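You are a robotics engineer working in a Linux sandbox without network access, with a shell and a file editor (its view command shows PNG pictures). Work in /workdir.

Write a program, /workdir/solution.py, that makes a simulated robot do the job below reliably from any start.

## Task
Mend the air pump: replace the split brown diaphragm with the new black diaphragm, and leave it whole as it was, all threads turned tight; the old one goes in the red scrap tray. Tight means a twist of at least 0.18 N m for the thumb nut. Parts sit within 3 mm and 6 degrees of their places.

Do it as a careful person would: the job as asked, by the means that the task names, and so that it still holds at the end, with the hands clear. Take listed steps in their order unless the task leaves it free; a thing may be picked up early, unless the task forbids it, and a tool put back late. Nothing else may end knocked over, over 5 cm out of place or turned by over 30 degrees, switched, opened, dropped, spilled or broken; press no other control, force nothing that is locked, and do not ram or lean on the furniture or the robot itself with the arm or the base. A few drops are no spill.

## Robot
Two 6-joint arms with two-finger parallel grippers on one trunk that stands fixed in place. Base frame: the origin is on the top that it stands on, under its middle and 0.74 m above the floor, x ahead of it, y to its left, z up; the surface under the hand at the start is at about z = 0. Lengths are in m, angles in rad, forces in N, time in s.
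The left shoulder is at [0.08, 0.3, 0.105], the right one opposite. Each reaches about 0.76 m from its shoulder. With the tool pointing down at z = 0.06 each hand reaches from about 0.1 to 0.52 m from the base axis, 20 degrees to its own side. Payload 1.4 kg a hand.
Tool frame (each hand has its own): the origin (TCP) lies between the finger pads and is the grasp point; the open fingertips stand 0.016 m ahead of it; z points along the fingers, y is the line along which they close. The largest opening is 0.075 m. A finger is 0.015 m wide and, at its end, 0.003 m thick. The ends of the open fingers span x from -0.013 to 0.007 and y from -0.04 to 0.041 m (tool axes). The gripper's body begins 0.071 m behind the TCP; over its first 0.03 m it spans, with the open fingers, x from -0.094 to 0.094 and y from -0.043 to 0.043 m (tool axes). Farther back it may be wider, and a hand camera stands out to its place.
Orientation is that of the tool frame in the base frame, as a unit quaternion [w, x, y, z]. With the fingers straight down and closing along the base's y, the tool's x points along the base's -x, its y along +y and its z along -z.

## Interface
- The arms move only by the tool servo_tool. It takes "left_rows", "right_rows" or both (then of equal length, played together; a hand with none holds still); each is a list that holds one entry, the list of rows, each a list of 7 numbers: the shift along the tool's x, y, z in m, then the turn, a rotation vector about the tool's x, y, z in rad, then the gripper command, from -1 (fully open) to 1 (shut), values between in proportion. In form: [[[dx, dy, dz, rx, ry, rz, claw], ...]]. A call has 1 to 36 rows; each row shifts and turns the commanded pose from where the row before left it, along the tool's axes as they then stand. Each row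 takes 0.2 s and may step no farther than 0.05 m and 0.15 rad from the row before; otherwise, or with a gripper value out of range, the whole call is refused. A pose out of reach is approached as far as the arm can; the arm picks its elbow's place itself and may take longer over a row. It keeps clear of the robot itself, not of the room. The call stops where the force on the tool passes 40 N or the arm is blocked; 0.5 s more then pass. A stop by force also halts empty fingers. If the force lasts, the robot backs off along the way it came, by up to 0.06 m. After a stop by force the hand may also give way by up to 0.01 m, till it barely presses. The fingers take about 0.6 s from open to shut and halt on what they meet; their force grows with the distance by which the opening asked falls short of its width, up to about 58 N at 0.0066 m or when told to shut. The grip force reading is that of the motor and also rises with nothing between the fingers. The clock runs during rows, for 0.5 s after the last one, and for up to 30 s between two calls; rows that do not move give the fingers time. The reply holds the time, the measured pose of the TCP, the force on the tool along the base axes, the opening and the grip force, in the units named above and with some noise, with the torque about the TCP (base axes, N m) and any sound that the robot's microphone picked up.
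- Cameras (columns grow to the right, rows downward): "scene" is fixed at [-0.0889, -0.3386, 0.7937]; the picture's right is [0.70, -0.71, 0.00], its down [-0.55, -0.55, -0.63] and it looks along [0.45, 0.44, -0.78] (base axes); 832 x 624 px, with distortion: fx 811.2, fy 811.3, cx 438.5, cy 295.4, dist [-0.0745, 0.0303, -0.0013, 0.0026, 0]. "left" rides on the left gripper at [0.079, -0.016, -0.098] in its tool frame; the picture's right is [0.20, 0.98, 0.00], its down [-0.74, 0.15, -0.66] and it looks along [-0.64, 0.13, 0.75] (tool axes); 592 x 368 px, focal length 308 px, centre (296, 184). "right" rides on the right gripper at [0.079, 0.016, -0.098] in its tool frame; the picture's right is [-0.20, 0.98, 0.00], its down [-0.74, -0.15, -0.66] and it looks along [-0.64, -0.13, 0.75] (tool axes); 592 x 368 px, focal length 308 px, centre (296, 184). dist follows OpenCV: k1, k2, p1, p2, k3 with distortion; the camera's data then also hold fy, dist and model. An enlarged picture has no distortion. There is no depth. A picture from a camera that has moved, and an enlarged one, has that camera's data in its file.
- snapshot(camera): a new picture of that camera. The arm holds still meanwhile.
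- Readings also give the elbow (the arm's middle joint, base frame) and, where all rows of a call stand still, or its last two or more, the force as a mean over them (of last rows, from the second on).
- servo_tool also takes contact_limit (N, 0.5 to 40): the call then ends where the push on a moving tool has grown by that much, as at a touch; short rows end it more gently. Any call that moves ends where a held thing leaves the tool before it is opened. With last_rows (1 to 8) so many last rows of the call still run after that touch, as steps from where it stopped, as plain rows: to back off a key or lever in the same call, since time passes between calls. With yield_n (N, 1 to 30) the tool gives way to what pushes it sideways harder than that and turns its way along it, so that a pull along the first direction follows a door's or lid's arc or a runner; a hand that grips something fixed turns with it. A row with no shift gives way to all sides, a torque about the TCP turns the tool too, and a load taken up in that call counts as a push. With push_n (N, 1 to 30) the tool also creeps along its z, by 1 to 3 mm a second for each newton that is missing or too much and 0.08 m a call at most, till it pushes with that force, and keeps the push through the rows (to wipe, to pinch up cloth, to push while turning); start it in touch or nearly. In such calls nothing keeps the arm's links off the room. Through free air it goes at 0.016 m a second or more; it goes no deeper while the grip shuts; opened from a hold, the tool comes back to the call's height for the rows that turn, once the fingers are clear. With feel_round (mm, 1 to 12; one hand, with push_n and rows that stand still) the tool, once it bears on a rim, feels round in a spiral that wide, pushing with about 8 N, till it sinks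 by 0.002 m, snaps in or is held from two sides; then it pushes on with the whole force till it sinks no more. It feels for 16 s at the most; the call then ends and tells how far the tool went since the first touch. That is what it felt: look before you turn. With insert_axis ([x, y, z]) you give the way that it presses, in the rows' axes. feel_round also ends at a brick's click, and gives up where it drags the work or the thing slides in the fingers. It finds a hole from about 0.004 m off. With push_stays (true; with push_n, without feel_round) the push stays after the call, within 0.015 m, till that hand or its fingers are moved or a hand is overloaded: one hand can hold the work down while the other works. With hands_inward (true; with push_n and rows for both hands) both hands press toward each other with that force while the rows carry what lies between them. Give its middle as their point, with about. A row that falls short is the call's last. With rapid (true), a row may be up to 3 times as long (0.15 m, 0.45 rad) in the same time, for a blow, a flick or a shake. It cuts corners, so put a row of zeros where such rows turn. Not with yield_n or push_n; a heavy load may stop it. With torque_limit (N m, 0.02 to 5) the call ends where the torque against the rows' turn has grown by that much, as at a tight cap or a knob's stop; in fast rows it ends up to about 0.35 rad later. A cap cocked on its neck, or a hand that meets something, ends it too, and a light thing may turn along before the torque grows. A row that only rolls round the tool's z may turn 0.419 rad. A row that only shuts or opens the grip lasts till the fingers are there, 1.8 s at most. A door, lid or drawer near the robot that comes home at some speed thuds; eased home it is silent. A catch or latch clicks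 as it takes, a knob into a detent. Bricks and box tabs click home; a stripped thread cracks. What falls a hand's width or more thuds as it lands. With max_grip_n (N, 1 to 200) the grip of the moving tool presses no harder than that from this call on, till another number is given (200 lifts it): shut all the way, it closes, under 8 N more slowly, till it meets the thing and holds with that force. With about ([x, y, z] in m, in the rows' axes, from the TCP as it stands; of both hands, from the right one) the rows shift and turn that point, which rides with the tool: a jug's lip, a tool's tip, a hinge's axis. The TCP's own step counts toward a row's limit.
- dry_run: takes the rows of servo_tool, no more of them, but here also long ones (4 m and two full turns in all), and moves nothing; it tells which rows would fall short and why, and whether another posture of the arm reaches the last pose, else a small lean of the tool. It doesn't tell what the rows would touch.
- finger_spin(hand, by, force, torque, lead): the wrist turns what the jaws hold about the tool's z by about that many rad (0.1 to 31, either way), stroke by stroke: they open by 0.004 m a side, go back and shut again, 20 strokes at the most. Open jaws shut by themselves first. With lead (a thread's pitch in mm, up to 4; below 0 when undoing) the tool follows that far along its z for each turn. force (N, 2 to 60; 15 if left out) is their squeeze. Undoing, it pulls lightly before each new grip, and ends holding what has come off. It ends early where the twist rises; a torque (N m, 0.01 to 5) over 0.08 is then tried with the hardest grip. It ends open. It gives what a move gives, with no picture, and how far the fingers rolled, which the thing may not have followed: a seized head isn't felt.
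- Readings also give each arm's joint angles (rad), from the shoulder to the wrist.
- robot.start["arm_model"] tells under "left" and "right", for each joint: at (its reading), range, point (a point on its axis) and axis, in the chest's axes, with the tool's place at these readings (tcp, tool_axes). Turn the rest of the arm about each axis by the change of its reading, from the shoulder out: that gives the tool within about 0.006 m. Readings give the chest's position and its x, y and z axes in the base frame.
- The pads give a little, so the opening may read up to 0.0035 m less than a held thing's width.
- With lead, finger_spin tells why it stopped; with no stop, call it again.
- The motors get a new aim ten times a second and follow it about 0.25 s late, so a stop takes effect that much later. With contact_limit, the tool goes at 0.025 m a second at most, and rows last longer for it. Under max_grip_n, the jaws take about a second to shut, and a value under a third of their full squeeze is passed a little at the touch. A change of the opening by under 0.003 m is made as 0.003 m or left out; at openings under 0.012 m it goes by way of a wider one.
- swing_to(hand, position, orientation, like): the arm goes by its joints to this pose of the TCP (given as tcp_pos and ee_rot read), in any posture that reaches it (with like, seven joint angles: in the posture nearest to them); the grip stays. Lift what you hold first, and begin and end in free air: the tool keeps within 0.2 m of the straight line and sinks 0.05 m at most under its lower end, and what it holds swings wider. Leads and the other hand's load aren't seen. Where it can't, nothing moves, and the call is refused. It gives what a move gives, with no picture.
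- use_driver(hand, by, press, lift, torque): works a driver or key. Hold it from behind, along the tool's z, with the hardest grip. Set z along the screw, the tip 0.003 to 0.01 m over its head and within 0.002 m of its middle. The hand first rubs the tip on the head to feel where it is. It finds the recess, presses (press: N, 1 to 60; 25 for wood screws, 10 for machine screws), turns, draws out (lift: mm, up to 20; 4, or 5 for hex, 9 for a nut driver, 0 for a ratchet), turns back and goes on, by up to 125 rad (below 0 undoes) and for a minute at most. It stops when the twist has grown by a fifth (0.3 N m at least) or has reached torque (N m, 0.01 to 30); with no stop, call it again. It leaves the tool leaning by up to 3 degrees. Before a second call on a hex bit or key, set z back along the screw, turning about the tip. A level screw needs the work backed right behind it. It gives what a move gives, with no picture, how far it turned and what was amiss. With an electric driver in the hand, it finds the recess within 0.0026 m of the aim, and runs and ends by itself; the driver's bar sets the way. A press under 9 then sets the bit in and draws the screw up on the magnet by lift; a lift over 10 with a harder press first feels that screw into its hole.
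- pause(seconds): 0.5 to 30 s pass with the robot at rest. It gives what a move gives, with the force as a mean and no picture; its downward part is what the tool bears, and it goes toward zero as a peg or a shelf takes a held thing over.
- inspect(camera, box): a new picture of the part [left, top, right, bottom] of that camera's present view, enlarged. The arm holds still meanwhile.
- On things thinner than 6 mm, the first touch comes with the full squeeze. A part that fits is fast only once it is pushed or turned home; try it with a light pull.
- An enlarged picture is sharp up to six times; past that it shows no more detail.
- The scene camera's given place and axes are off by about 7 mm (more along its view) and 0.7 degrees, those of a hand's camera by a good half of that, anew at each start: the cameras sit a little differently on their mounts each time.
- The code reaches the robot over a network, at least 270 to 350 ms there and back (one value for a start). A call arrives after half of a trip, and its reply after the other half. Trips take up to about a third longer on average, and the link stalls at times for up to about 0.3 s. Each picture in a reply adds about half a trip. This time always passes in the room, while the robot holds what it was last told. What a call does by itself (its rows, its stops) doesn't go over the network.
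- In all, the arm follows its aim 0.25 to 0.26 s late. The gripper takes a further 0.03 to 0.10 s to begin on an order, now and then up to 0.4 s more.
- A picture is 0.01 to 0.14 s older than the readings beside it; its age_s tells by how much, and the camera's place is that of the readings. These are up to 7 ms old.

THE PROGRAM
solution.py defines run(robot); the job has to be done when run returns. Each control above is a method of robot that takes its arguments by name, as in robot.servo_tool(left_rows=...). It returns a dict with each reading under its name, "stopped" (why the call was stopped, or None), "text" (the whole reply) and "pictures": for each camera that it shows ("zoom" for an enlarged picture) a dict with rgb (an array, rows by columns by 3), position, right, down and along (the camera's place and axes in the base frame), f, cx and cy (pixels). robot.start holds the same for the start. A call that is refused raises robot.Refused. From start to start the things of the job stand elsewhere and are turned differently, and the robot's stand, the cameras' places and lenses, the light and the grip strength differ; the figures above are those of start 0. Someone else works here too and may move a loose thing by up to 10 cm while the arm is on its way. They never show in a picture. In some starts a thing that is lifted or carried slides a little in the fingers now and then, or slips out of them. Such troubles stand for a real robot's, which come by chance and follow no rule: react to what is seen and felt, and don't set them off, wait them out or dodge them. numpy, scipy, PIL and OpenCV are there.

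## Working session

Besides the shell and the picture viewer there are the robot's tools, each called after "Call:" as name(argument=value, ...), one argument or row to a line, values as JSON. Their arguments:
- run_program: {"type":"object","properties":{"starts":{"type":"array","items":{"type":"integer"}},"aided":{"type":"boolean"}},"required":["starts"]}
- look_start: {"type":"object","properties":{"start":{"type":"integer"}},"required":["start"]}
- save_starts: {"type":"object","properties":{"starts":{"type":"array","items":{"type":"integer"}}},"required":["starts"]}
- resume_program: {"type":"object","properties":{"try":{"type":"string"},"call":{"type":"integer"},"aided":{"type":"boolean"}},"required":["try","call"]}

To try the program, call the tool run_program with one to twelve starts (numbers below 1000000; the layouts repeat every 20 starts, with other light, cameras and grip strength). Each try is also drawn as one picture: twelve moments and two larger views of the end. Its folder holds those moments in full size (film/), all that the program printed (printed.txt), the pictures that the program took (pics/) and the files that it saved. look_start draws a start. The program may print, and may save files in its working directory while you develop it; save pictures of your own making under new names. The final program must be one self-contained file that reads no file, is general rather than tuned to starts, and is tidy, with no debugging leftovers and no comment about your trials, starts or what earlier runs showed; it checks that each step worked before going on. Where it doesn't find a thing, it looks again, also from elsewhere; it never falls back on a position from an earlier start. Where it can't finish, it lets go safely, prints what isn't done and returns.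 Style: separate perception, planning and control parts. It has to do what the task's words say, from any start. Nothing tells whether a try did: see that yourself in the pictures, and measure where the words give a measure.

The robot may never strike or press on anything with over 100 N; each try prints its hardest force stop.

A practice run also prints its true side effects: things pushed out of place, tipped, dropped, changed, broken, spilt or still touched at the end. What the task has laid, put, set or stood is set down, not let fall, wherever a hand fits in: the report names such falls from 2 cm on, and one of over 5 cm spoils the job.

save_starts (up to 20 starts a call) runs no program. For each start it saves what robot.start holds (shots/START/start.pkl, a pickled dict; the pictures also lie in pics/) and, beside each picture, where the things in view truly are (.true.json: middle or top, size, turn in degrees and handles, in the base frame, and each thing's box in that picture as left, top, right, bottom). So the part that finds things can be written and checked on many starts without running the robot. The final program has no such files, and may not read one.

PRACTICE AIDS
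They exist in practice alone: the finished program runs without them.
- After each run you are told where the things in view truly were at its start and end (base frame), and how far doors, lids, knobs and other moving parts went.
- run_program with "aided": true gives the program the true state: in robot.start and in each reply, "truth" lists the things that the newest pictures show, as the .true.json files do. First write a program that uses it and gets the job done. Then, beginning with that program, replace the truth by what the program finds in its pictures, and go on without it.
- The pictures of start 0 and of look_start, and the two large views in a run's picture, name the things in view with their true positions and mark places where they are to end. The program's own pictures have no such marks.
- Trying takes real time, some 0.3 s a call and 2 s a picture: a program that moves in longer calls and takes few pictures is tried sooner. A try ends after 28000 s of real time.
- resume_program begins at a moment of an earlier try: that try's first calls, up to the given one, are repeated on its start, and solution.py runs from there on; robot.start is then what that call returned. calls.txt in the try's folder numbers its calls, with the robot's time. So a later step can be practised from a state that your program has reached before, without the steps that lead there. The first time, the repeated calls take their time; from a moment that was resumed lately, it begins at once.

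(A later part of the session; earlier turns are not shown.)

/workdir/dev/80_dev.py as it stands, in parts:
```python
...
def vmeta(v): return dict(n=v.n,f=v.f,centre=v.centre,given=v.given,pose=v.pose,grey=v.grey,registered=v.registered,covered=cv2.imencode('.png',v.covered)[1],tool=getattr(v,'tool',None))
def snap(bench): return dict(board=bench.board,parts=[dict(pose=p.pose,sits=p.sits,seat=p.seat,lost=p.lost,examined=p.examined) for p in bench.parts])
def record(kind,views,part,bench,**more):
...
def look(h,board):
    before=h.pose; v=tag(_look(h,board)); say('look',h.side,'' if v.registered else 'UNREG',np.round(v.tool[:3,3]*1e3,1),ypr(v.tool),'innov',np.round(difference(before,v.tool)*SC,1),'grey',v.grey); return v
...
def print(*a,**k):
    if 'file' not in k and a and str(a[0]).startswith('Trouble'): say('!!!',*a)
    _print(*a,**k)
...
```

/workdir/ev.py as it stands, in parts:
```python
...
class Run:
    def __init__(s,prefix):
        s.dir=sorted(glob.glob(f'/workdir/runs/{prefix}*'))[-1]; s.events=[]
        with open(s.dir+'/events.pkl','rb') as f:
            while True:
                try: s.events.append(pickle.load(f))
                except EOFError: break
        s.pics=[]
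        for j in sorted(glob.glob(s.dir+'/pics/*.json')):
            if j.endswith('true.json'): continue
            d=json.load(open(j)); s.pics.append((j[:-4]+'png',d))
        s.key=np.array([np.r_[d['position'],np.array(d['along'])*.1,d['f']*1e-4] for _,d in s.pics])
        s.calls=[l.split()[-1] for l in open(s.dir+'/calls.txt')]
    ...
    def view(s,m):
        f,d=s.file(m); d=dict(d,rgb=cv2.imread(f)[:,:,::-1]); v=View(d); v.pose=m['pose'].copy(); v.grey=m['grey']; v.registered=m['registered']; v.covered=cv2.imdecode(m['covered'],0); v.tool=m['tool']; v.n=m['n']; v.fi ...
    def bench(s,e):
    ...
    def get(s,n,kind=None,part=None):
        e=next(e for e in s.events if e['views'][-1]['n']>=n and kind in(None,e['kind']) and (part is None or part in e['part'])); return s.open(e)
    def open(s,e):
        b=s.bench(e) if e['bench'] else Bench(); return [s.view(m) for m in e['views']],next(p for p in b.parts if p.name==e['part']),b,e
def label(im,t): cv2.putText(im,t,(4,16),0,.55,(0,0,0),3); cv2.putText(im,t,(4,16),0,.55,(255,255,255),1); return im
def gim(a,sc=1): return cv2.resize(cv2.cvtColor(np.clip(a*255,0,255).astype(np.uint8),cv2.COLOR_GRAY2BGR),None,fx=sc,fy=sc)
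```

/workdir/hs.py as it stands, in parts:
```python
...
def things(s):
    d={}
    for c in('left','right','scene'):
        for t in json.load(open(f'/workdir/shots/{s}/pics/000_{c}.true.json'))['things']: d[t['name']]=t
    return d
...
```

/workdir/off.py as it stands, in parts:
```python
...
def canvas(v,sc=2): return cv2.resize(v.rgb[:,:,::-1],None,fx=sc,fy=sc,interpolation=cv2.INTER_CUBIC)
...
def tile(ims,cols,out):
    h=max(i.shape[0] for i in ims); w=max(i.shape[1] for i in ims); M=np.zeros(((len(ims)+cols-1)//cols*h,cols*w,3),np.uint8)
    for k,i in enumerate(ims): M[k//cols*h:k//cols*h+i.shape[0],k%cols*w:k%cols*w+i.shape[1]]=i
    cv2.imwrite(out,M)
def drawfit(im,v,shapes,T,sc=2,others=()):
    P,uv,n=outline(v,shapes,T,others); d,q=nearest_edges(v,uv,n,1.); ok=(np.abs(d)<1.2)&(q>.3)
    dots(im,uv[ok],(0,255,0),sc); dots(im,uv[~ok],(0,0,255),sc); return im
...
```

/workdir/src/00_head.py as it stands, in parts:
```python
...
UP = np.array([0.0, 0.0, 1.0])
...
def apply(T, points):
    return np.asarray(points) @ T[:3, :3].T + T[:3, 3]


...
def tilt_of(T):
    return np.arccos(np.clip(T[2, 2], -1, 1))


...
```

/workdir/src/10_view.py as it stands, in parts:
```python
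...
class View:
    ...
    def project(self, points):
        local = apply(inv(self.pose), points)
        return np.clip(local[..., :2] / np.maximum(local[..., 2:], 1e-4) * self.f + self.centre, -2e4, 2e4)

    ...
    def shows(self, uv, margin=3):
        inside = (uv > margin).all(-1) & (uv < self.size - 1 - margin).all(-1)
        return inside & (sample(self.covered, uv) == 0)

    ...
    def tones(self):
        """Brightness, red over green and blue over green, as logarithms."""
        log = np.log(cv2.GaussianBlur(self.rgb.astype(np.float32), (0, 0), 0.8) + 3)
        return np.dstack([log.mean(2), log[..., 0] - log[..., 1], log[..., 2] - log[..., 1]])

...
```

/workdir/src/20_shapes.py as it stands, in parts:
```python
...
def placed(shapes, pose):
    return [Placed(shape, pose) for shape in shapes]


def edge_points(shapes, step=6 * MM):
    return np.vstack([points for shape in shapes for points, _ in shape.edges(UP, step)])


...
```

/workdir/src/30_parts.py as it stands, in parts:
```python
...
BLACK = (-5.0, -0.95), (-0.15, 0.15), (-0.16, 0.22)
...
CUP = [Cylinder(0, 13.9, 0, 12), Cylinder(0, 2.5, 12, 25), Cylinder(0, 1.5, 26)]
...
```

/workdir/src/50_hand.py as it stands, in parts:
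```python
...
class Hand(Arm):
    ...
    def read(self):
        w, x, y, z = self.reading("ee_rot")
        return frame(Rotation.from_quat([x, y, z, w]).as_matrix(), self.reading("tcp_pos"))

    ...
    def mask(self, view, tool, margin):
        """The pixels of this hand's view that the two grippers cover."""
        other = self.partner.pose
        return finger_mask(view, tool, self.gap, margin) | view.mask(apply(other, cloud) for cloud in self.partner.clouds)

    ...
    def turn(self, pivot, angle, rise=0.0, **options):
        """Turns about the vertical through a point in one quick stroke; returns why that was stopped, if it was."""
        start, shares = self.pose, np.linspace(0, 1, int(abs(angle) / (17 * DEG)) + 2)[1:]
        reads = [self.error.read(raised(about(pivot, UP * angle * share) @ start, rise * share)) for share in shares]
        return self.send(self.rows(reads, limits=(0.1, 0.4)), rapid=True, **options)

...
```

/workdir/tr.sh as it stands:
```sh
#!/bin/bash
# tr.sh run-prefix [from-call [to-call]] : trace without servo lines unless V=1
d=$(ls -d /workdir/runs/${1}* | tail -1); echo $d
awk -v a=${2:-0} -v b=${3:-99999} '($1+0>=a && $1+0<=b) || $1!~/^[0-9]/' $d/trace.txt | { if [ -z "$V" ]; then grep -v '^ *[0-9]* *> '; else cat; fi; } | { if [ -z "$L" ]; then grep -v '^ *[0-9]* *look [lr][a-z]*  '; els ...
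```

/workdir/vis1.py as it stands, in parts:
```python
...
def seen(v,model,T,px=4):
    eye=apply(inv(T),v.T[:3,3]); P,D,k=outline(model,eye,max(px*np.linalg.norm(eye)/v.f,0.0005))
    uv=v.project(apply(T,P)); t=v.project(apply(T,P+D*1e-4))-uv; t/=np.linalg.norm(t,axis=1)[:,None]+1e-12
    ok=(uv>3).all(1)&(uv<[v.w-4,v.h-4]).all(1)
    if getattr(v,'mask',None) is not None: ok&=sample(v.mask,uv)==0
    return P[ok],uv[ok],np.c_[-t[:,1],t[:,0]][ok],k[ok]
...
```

View /workdir/v/a.png

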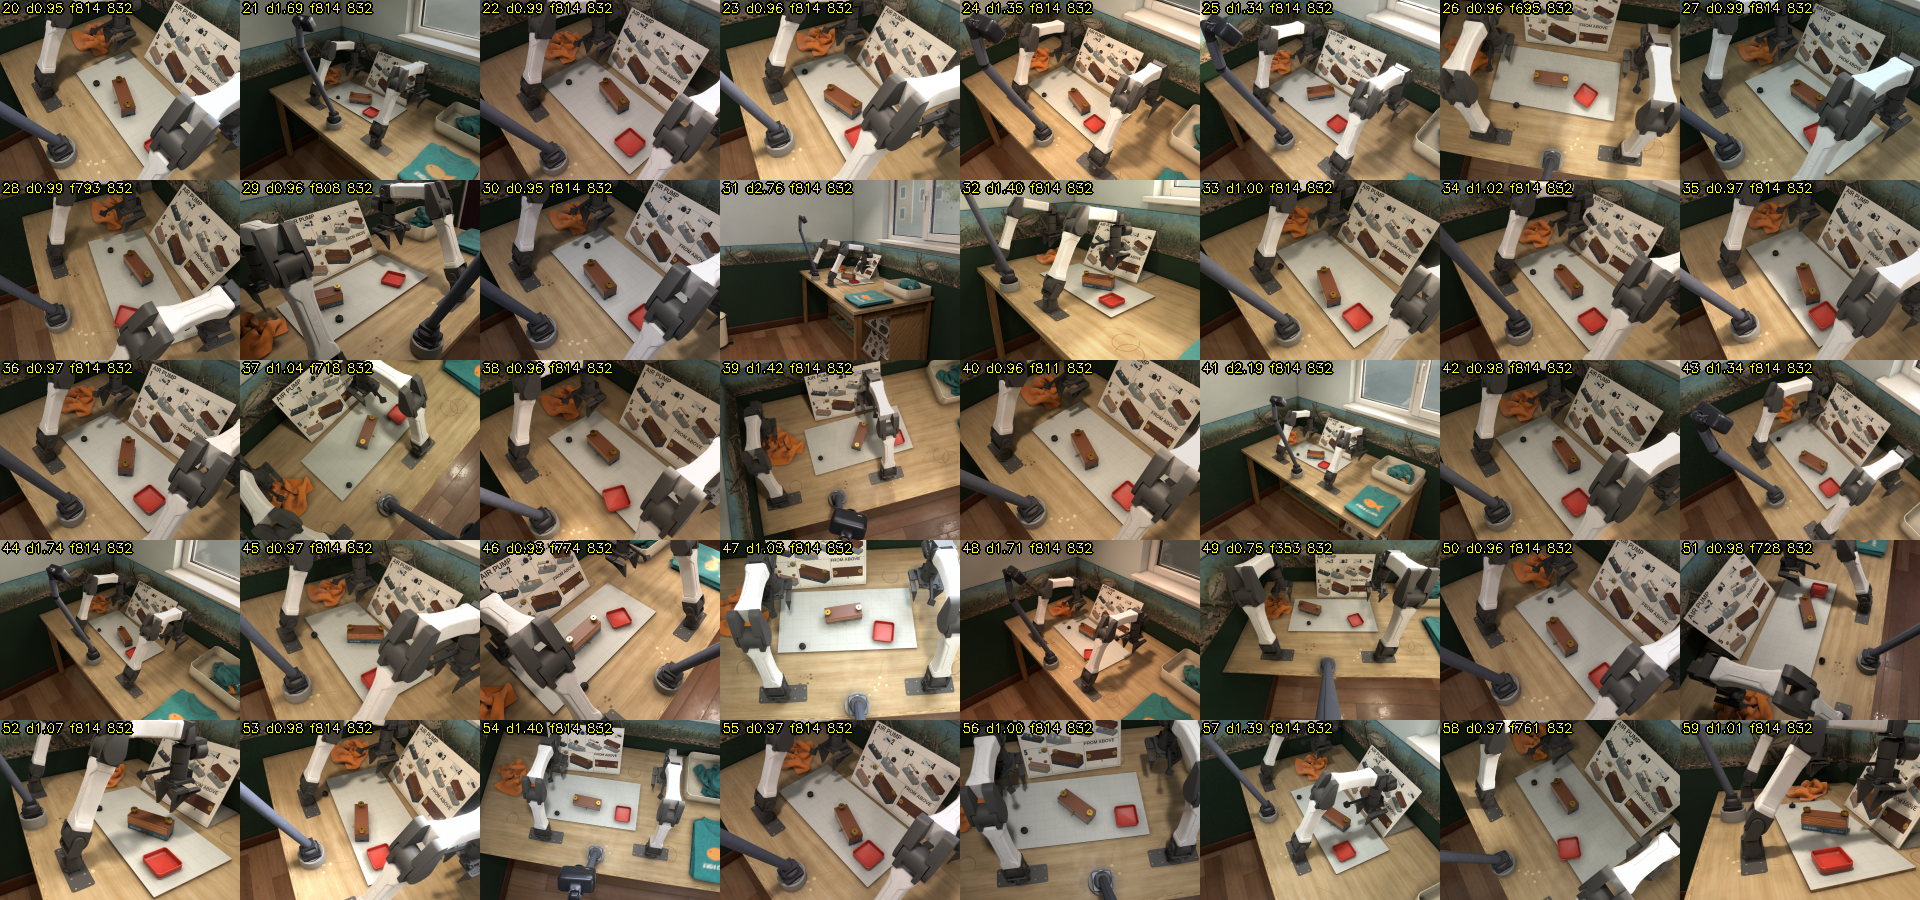

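```bash
cd /workdir
cat > t42.py <<'EOF'
exec(open('ev.py').read())
ims=[]
r=Run('040_start32'); views,part,b,e=r.get(427,'held')
for v in views:
    im=drawfit(canvas(v,1),v,placed(part.shapes,e['grasp']),e['tool'],1); ims.append(label(im,'32 held'))
r=Run('040_start22')
for n,k in ((302,'search'),(356,'search'),(375,'search')):
    views,part,b,e=r.get(n,k); ims.append(label(canvas(views[0],1),f'22 {n} {part.name}'))
r=Run('040_start28')
for n,k in ((451,'search'),(464,'search')):
    views,part,b,e=r.get(n,k); ims.append(label(canvas(views[0],1),f'28 {n} {part.name}'))
r=Run('040_start25')
for n,k in ((139,'search'),(145,'search')):
    views,part,b,e=r.get(n,k); ims.append(label(canvas(views[0],1),f'25 {n} {part.name}'))
tile(ims,3,'v/a.png')
EOF
python3 t42.py; W=140 ./tr.sh 040_start22 296 303 | tail -6;  W=140 ./tr.sh 040_start22 345 402 | grep -v "find_lost\|make_safe\|park\|overview" | head -32
```

```text
/workdir/runs/040_start22
 302 confirm pump L0.98 S0.59 n118 v0.09 (345.7,76.2,9.0) y-98.9 t0.0 d [0.1 1.1 0.1]
 302 seated thumb nut 2 NONE
 302 !!! Trouble: the thumb nut 2 is not to be seen where it was.
 302 make_safe 
 303 find_lost 
/workdir/runs/040_start22
 345 held cover gap55.7 [0.6 -0.1 30.3] L0.94 S0.98 n157 [-0.1 -0.1 -0.6 -0.1] | slip L0.95 S0.97 n157 [-0.8 -0. -0.3 0.]
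 345 reach_for left -> reach c1.2 (224.5,61.0,9.0) y92.1 t0.0 tool[-88.1 0.5 0.2] 
 345 set_down left reach c1.2 (224.5,61.0,9.0) y92.1 t0.0 tool[-88.1 0.5 0.2] 0.025
 347 held cover gap55.7 [0.6 -0.1 30.3] L0.86 S0.91 n143 [0. 0.1 0. -0.] | slip L0.85 S0.91 n144 [0.4 0.1 -0.1 -0.1]
 356 confirm cover L0.73 S0.12 n19 v0.68 BAD (223.8,58.1,9.0) y92.4 t0.0 d [-0.7 -2.9 0.3]
 356 search cover -> L0.91 S0.60 n87 v0.78 (214.8,49.3,9.0) y93.0 t0.0 
 356 !!! Trouble: the cover has moved.
 359 confirm pump L0.75 S0.65 n358 v0.99 (345.8,78.4,9.0) y-98.5 t0.0 d [-0.5 -2.2 0.2]
 359 seated lever L0.93 S0.81 n139 [-0.3 0. 0.1 -0.1 3.8 -0.4]
 359 === STEP 4 take out the lever real 648s cpu 36s
 359 plan_transfer lever left -> transfer left c1.3 reach c0.6 (346.4,81.7,47.1) y-98.9 t3.8 tool[81.1 2.2 0.1] 
 359 pick lever transfer left c1.3 reach c0.6 (346.4,81.7,47.1) y-98.9 t3.8 tool[81.1 2.2 0.1]
 359 approach left lever (344.1,67.2,64.5) y-98.9 t177.8
 362 confirm pump L0.80 S0.79 n356 v0.62 (345.7,78.8,9.0) y-98.6 t0.0 d [-0.1 0.4 -0.1]
 362 seated lever L0.78 S0.87 n162 [0.2 0.3 1.1 -0. 2.6 -0.4]
 364 confirm pump L0.74 S0.72 n352 v0.67 (345.8,78.9,9.0) y-98.6 t0.0 d [0. 0.1 -0.1]
 364 seated lever L0.79 S0.88 n187 [0.2 0.3 1. -0.1 2.9 -0.2]
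 367 confirm pump L0.81 S0.70 n366 v0.63 (345.8,78.9,9.0) y-98.7 t0.0 d [0. 0. -0.1]
 367 seated lever L0.89 S0.80 n186 [0.2 0.4 0.7 -0.2 2.8 -0.]
 370 !!! Trouble: the lever has slipped out of the left hand.
 372 search lever -> L0.57 S0.64 n15 v0.86 (441.8,252.1,9.0) y-120.2 t0.0 
 372 plan_transfer lever left -> transfer left c0.9 reach c0.5 (441.8,252.1,9.0) y-120.2 t0.0 tool[59.8 -0. -0.] 
 372 pick lever transfer left c0.9 reach c0.5 (441.8,252.1,9.0) y-120.2 t0.0 tool[59.8 -0. -0.]
 372 approach left lever (434.2,239.2,27.0) y-120.2 t180.0
 375 confirm lever L0.00 S0.05 n10 v1.00 BAD (442.0,253.8,9.0) y-119.5 t0.0 d [0.2 1.7 0.7]
 375 search lever -> None 
 375 !!! Trouble: the lever is not to be seen where it was.
 377 search lever -> None 
 379 search lever -> None 
 382 search lever -> None 
 385 search lever -> None 
```

View /workdir/v/a.png

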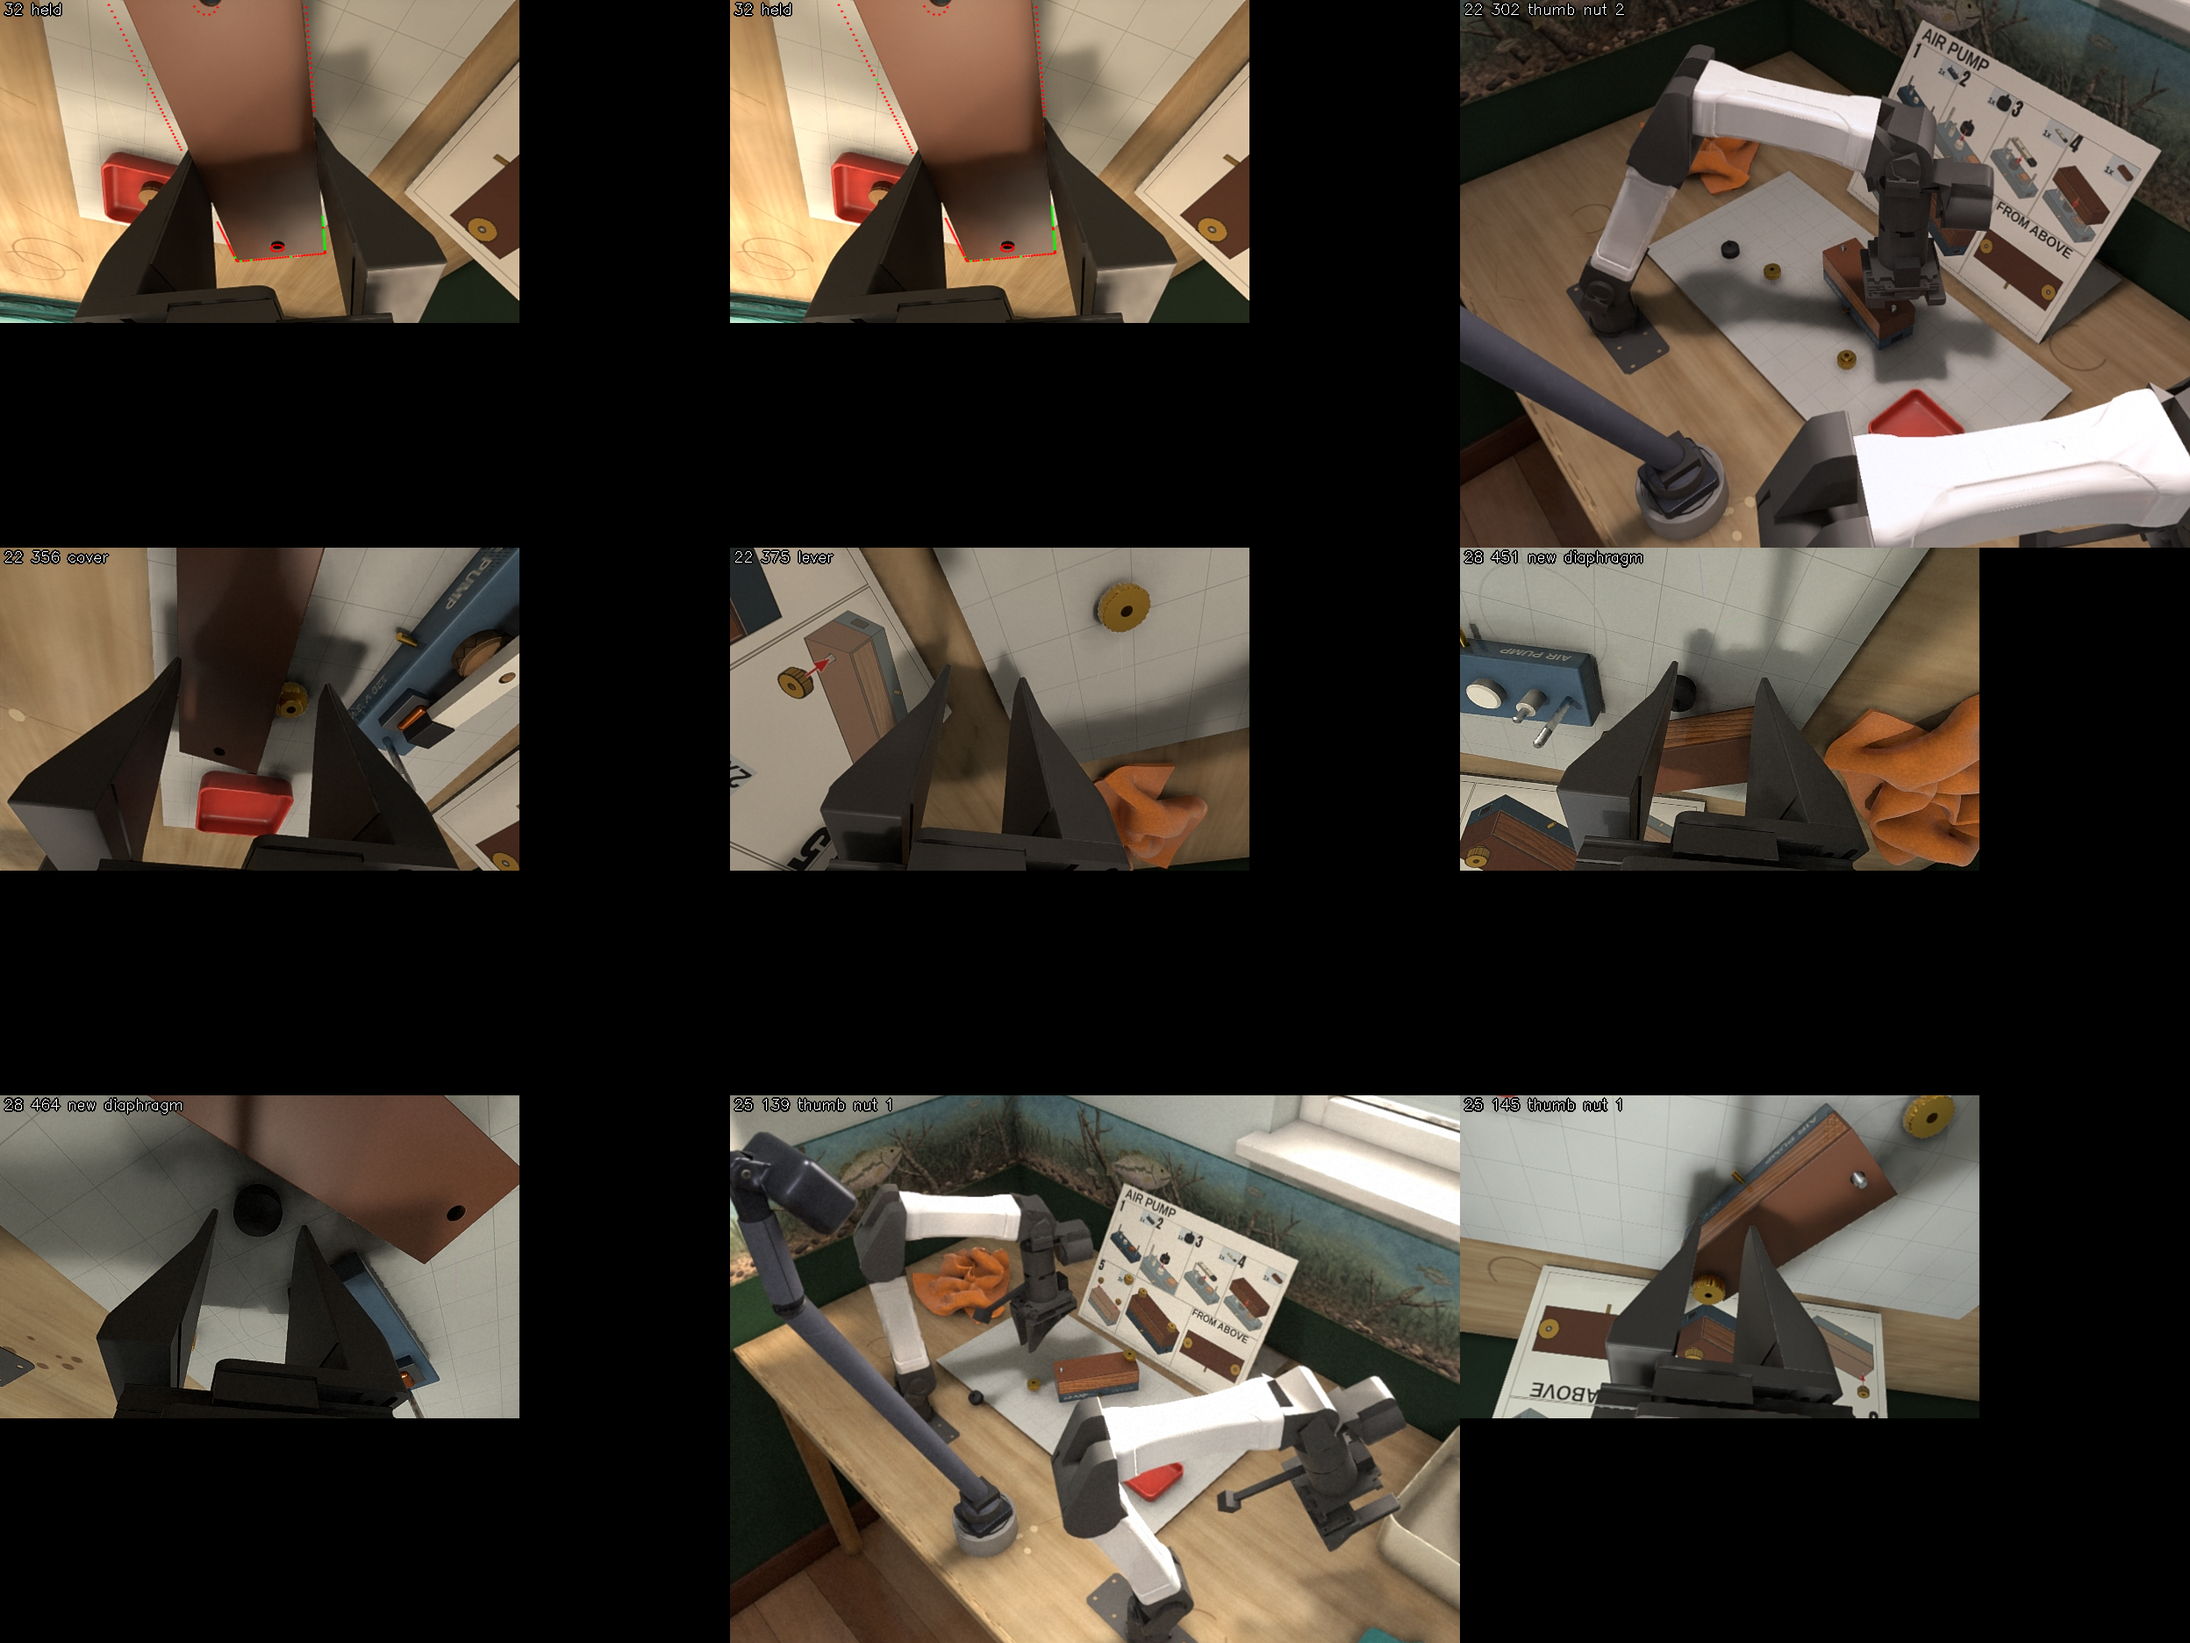

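```bash
cd /workdir && V=1 W=135 ./tr.sh 040_start22 130 302 | grep "seated\|torque_limit\|Trouble\|lift_nut\|stays" | sed 's/rapid=True//; s/thumb nut//; s/the commanded.*//' | awk 'NR<=9 || NR>44' | cut -c1-130; V=1 W=150 ./tr.sh 040_start25 126 138 | sed 's/the commanded.*//';  W=130 ./tr.sh 040_start25 174 187
```

```text
 132 seated  2 L0.98 S0.65 n50 [-0.1 -0.2 0.4 0.1 -0.2 -0.]
 135 seated  2 L0.99 S0.67 n53 [-0.1 -0.1 0.2 0. -0.2 -0.]
 138 seated  2 L0.99 S0.62 n54 [-0.1 -0.1 0.1 -0.1 -0.1 0.]
 143 seated  2 L0.93 S0.69 n60 [0. 0. -0.3 0.1 0.2 0.]
 154 > l 8r  torque_limit=0.2 [342.6 25.4 84.8] F [-1.8 2.2 -0.1] Mz -0.08 gap 24.8 
 161 seated  2 L0.94 S0.67 n58 [0.1 0.3 -0.5 -0.1 0.3 0.]
 165 > l 10r  torque_limit=0.2 [342.8 25.7 85.3] F [0.2 -1.6 1.2] Mz -0.05 gap 24.8 
 171 seated  2 L0.93 S0.71 n63 [0.1 0.3 -0.5 -0.2 0.2 0.]
 176 > l 10r  torque_limit=0.2 [341.6 24.5 85.2] F [2.4 0.3 1.3] Mz -0.07 gap 24.6 
/workdir/runs/040_start25
 126 > l 12r rapid=True torque_limit=0.2 [299.2 150.3 88.2] F [2. -1.5 -0.2] Mz -0.07 gap 25.0 
 127 > l 1r [298.8 149.6 88.2] F [1.3 -1.1 -0.1] Mz 0.02 gap 41.0 
 128 > l 12r rapid=True [300. 153.4 89.8] F [3.1 -3.1 2.4] Mz 0.06 gap 41.0 
 129 > l 1r [300.2 154.6 89.5] F [0.4 0.6 0.3] Mz 0.04 gap 41.0 
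 130 confirm pump L0.97 S0.84 n320 v0.91 (339.5,102.5,9.0) y-31.4 t0.0 d [-0. 0.1 -0.]
 130 seated thumb nut 1 L0.96 S0.65 n53 [0.1 -0.1 5.5 0.4 -0.1 -0.]
 131 > l 1r [299.9 154.6 91.3] F [-0.7 0.6 -0.8] Mz 0.01 gap 41.0 
 132 > l 1r max_grip_n=30 [299.9 154.5 92.2] F [0.6 0.3 -0.2] Mz -0.05 gap 24.7 
 133 > l 12r rapid=True torque_limit=0.2 [298.7 148.4 90.6] F [5.5 -1.5 0.9] Mz -0.04 gap 24.7 
 133 lift_nut left thumb nut 1
 134 > l 3r [299.3 149.8 98.2] F [0.1 -1. -2.3] Mz 0.01 gap 24.7 
 135 held thumb nut 1 gap24.7 [-0.5 -0.1 20.8] L0.71 S0.09 n5 BAD [0.1 0.1 0.8 0.1] | slip L0.84 S0.61 n36 [0.9 -0.2 6.2 5.1]
 135 pump_stays_down thumb nut 1 0.009000 -> True 
 136 > l 1r [299.2 150.2 105.9] F [-0.7 0.6 -2.4] Mz 0.03 gap 24.5 
 136 = -> True 
 136 park thumb nut 1
 136 reach_for left -> reach c0.4 (279.6,244.6,9.0) y-89.0 t0.0 tool[-89.1 -5.1 0.5] 
 136 set_down left reach c0.4 (279.6,244.6,9.0) y-89.0 t0.0 tool[-89.1 -5.1 0.5] 0.025
 137 > l 35r [264.6 202.8 128.6] F [-3.2 0.8 -0.9] Mz -0.05 gap 9.9 stopped in row 15 (left hand): the held thing left the tool; 
 137 !!! Trouble: the thumb nut 1 has slipped out of the left hand.
 137 make_safe 
 138 > l 1r [264.3 202.5 128.6] F [0.5 -0.2 0.3] Mz -0.01 gap 26.0 
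 138 find_lost 
/workdir/runs/040_start25
 175 confirm thumb nut 1 L0.98 S0.63 n41 v0.89 (396.2,69.7,67.0) y0.0 t0.0 d [0.6 0.4 0.]
 178 confirm thumb nut 1 L0.98 S0.68 n54 v0.86 (396.6,69.3,67.0) y0.0 t0.0 d [0.5 -0.4 0.]
 184 held thumb nut 1 gap25.3 [-0.7 0. 19.1] L0.83 S0.37 n20 [-0. 0.1 0.6 -0.] | slip L0.84 S0.61 n32 [-1.7 0.1 -0.5 14.5]
 184 reach_for left -> reach c0.3 (279.6,244.6,9.0) y-89.0 t0.0 tool[-89.4 -2.3 -0.2] 
 184 set_down left reach c0.3 (279.6,244.6,9.0) y-89.0 t0.0 tool[-89.4 -2.3 -0.2] 0.025
 185 !!! Trouble: the left hand was held up (it fell short).
 185 make_safe 
 186 find_lost 
 186 park thumb nut 1
 186 reach_for left -> reach c0.3 (279.6,244.6,9.0) y-89.0 t0.0 tool[-89.4 -2.3 -0.2] 
 186 set_down left reach c0.3 (279.6,244.6,9.0) y-89.0 t0.0 tool[-89.4 -2.3 -0.2] 0.025
 187 !!! Trouble: the left hand was held up (it fell short).
 187 make_safe 
```

```bash
cd /workdir && V=1 W=175 ./tr.sh 040_start22 176 302 | grep "seated\|torque_limit\|Trouble\|lift_nut\|stays" | sed 's/rapid=True//; s/thumb nut//; s/the commanded.*//; s/torque_limit=0.2//' | awk '/seated/{printf "z%s ", $9; next} {print $1, $5,$6,$7, $12,$13,$16,$17,$18,$19,$20}' | cut -c1-130; V=1 W=175 ./tr.sh 040_start22 285 302 | sed 's/the commanded.*//' | cut -c1-150 | tail -24;  V=1 W=175 ./tr.sh 040_start22 367 371 | sed 's/the commanded.*//' | grep '> '; grep -h "plan_strokes" runs/040_start22/trace.txt
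```

```text
176 [341.6 24.5 85.2] Mz -0.07     
z-0.3 182 [341.9 24.8 87.1] Mz -0.08     
z-0. 191 [342.2 25.1 85.] Mz -0.07     
z-0.1 197 [341.2 24.3 85.2] Mz -0.07     
z0.2 205 [342.3 25.2 85.4] Mz -0.05     
z0.3 213 [342.6 25.3 87.1] Mz -0.06     
z0.4 221 [342.7 25. 86.4] Mz -0.08     
z1. 232 [341.5 24. 87.] Mz -0.06     
z1.2 239 [342.2 24.9 89.6] Mz -0.06     
z1.2 247 [343.2 25.6 86.4] Mz -0.07     
z1.6 254 [343.6 25.9 88.7] Mz -0.09     
z1.9 261 [342.9 25.2 89.1] Mz -0.07     
z1.8 269 [342.7 24.9 88.1] Mz -0.05     
z2.3 280 [342.1 24.1 89.3] Mz -0.02     
z2.8 290 [342.4 25. 88.4] Mz -0.02     
z3.2 297 [339.2 16.5 88.1] Mz -0.05     
z 302 2 is not it was.     
/workdir/runs/040_start22
 285 confirm pump L0.75 S0.73 n144 v0.09 (345.5,74.5,9.0) y-99.0 t0.0 d [-0.2 0.3 0.5]
 285 seated thumb nut 2 L0.93 S0.58 n51 [-0.3 -0.6 2.8 0.5 -0.3 -0.]
 286 > l 1r [344.4 21.4 90.6] F [-1.3 1.4 -1.] Mz 0.05 gap 41.2 
 287 > l 1r [344.2 21.3 87.7] F [-1.7 0.8 -0.1] Mz 0.01 gap 41.2 
 288 > l 1r [343.8 20.8 88.4] F [-1. 1.7 0.] Mz -0.04 gap 41.2 
 289 > l 1r max_grip_n=30 [343. 21.7 88.6] F [0.7 -0.7 0.8] Mz 0.0 gap 25.1 
 290 > l 10r rapid=True torque_limit=0.2 [342.4 25. 88.4] F [3.9 -2.4 2.] Mz -0.02 gap 25.1 
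 291 > l 1r [340. 22.1 88.6] F [-1.1 1.9 -0.6] Mz -0.04 gap 40.9 
 292 > l 10r rapid=True [345. 15.1 87.7] F [3.6 -3.3 1.] Mz 0.06 gap 40.9 
 293 > l 1r [342.5 19.6 89.] F [1.2 -2.6 -0.2] Mz 0.04 gap 40.9 
 294 confirm pump L0.84 S0.73 n128 v0.06 (345.5,75.2,9.0) y-98.9 t0.0 d [0.1 0.7 0.1]
 294 seated thumb nut 2 L0.93 S0.65 n59 [-0.3 -0.6 3.2 0.4 -0.2 -0.]
 295 > l 1r [343.9 21.9 89.6] F [2.1 -2.6 0.3] Mz 0.02 gap 40.9 
 296 > l 1r max_grip_n=30 [343.3 23.8 89.5] F [-5. 3.9 0.1] Mz 0.06 gap 24.6 
 297 > l 10r rapid=True torque_limit=0.2 [339.2 16.5 88.1] F [-2. 1.8 -2.] Mz -0.05 gap 24.6 
 298 > l 1r [339.2 16.3 88.] F [1. -1.8 -0.6] Mz 0.02 gap 40.7 
 299 > l 10r rapid=True [343. 28.5 90.1] F [-1.2 2. -2.4] Mz 0.02 gap 40.7 
 300 > l 1r [344. 21.5 92.9] F [4. -3.7 1.] Mz -0.03 gap 40.7 
 301 > l 1r [344.1 22.3 90.5] F [0.1 -0.2 1.6] Mz -0.03 gap 40.7 
 302 confirm pump L0.98 S0.59 n118 v0.09 (345.7,76.2,9.0) y-98.9 t0.0 d [0.1 1.1 0.1]
 302 seated thumb nut 2 NONE
 302 !!! Trouble: the thumb nut 2 is not to be seen where it was.
 302 make_safe 
 368 > l 1r max_grip_n=20 [349.6 77.2 61.7] F [-1. 0.6 0.4] Mz 0.0 gap 17.5 
 370 > l 6r [350.5 77.6 95.] F [0.9 -1. 0.6] Mz 0.0 gap 0.0 stopped in row 6 (left hand): the held thing left the tool; 
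 371 > l 2r [350.2 77.8 106.6] F [-3.5 1.4 -1.9] Mz 0.04 gap 0.0 
  20   plan_strokes thumb nut 1 left -> strokes left c0.0 -128..72 lean0 
 130   plan_strokes thumb nut 2 left -> strokes left c1.8 -126..34 lean8 
```

```bash
cd /workdir
cat >> ev.py <<'EOF'
TN={'new diaphragm':'new black diaphragm','old diaphragm':'split brown diaphragm','cover':'air pump cover','lever':'magnet arm','pump':'air pump chassis','scrap tray':'red scrap tray'}
def crop(im,c,h=100):
    x,y=np.array(c).astype(int); x=np.clip(x,-h,im.shape[1]+h); y=np.clip(y,-h,im.shape[0]+h); im=cv2.copyMakeBorder(im,h*3,h*3,h*3,h*3,0); return im[y+2*h:y+4*h,x+2*h:x+4*h].copy()
EOF
cat > t43.py <<'EOF'
exec(open('ev.py').read())
ims=[];rows=[]
for d in sorted(glob.glob('runs/039_*')+glob.glob('runs/040_*')):
    if not os.path.exists(d+'/events.pkl'): continue
    r=Run(d[5:]); seen=set(); got=[]
    for e in r.events:
        m=e['views'][0]
        if not e['bench'] or m['n'] in seen or m['f']>400 or not m['registered']: continue
        seen.add(m['n']); p=e['bench']['parts'][5]
        if p['sits'] is not None or p['lost'] or not p['examined'] or tilt_of(p['pose'])>.1 or p['pose'][2,3]>.012: continue
        c=apply(inv(m['pose']),p['pose'][:3,3])
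        if not(c[2]>0 and abs(c[0])<.8*c[2] and abs(c[1])<.45*c[2] and c[2]<.33): continue
        got.append((e,p['pose']))
    for e,T in got[::max(1,len(got)//5)][:5]:
        v=r.view(e['views'][0]); uv=v.project(apply(T,edge_points(CUP)))
        if v.shows(uv).mean()<.7: continue
        m=v.mask([apply(T,edge_points(CUP[:1]))]); k=lambda n:np.ones((n,n),np.uint8)
        L=v.tones[...,0]-v.grey[0]; ins=cv2.erode(m,k(5))>0; ring=(cv2.dilate(m,k(21))>0)&(cv2.dilate(m,k(7))==0)&(v.covered==0)
        rows.append([*np.percentile(L[ins],[50,95]),*np.percentile(L[ring],[5,50])])
        c=v.project(T[:3,3]+UP*.008); ims.append(crop(gim((L+3.5)/4,1.5),c*1.5,55))
rows=np.array(rows); print(len(rows)); print('inside med,95 | ring 5,med'); print(np.percentile(rows,[0,10,50,90,100],axis=0)); print('gap',np.percentile(rows[:,2]-rows[:,1],[0,10,50]),np.percentile(rows[:,3]-rows[:,1],[0,10,50]))
tile(ims[:48],12,'v/a.png')
EOF
python3 t43.py
```

```text
25
inside med,95 | ring 5,med
[[-2.78 -2.17 -1.85 -1.13]
 [-2.29 -1.9  -1.35 -0.77]
 [-1.67 -1.27 -0.69 -0.3 ]
 [-1.46 -1.14 -0.12  0.01]
 [-1.31 -1.06 -0.02  0.1 ]]
gap [-0.11  0.31  0.84] [0.35 0.83 1.1 ]
```

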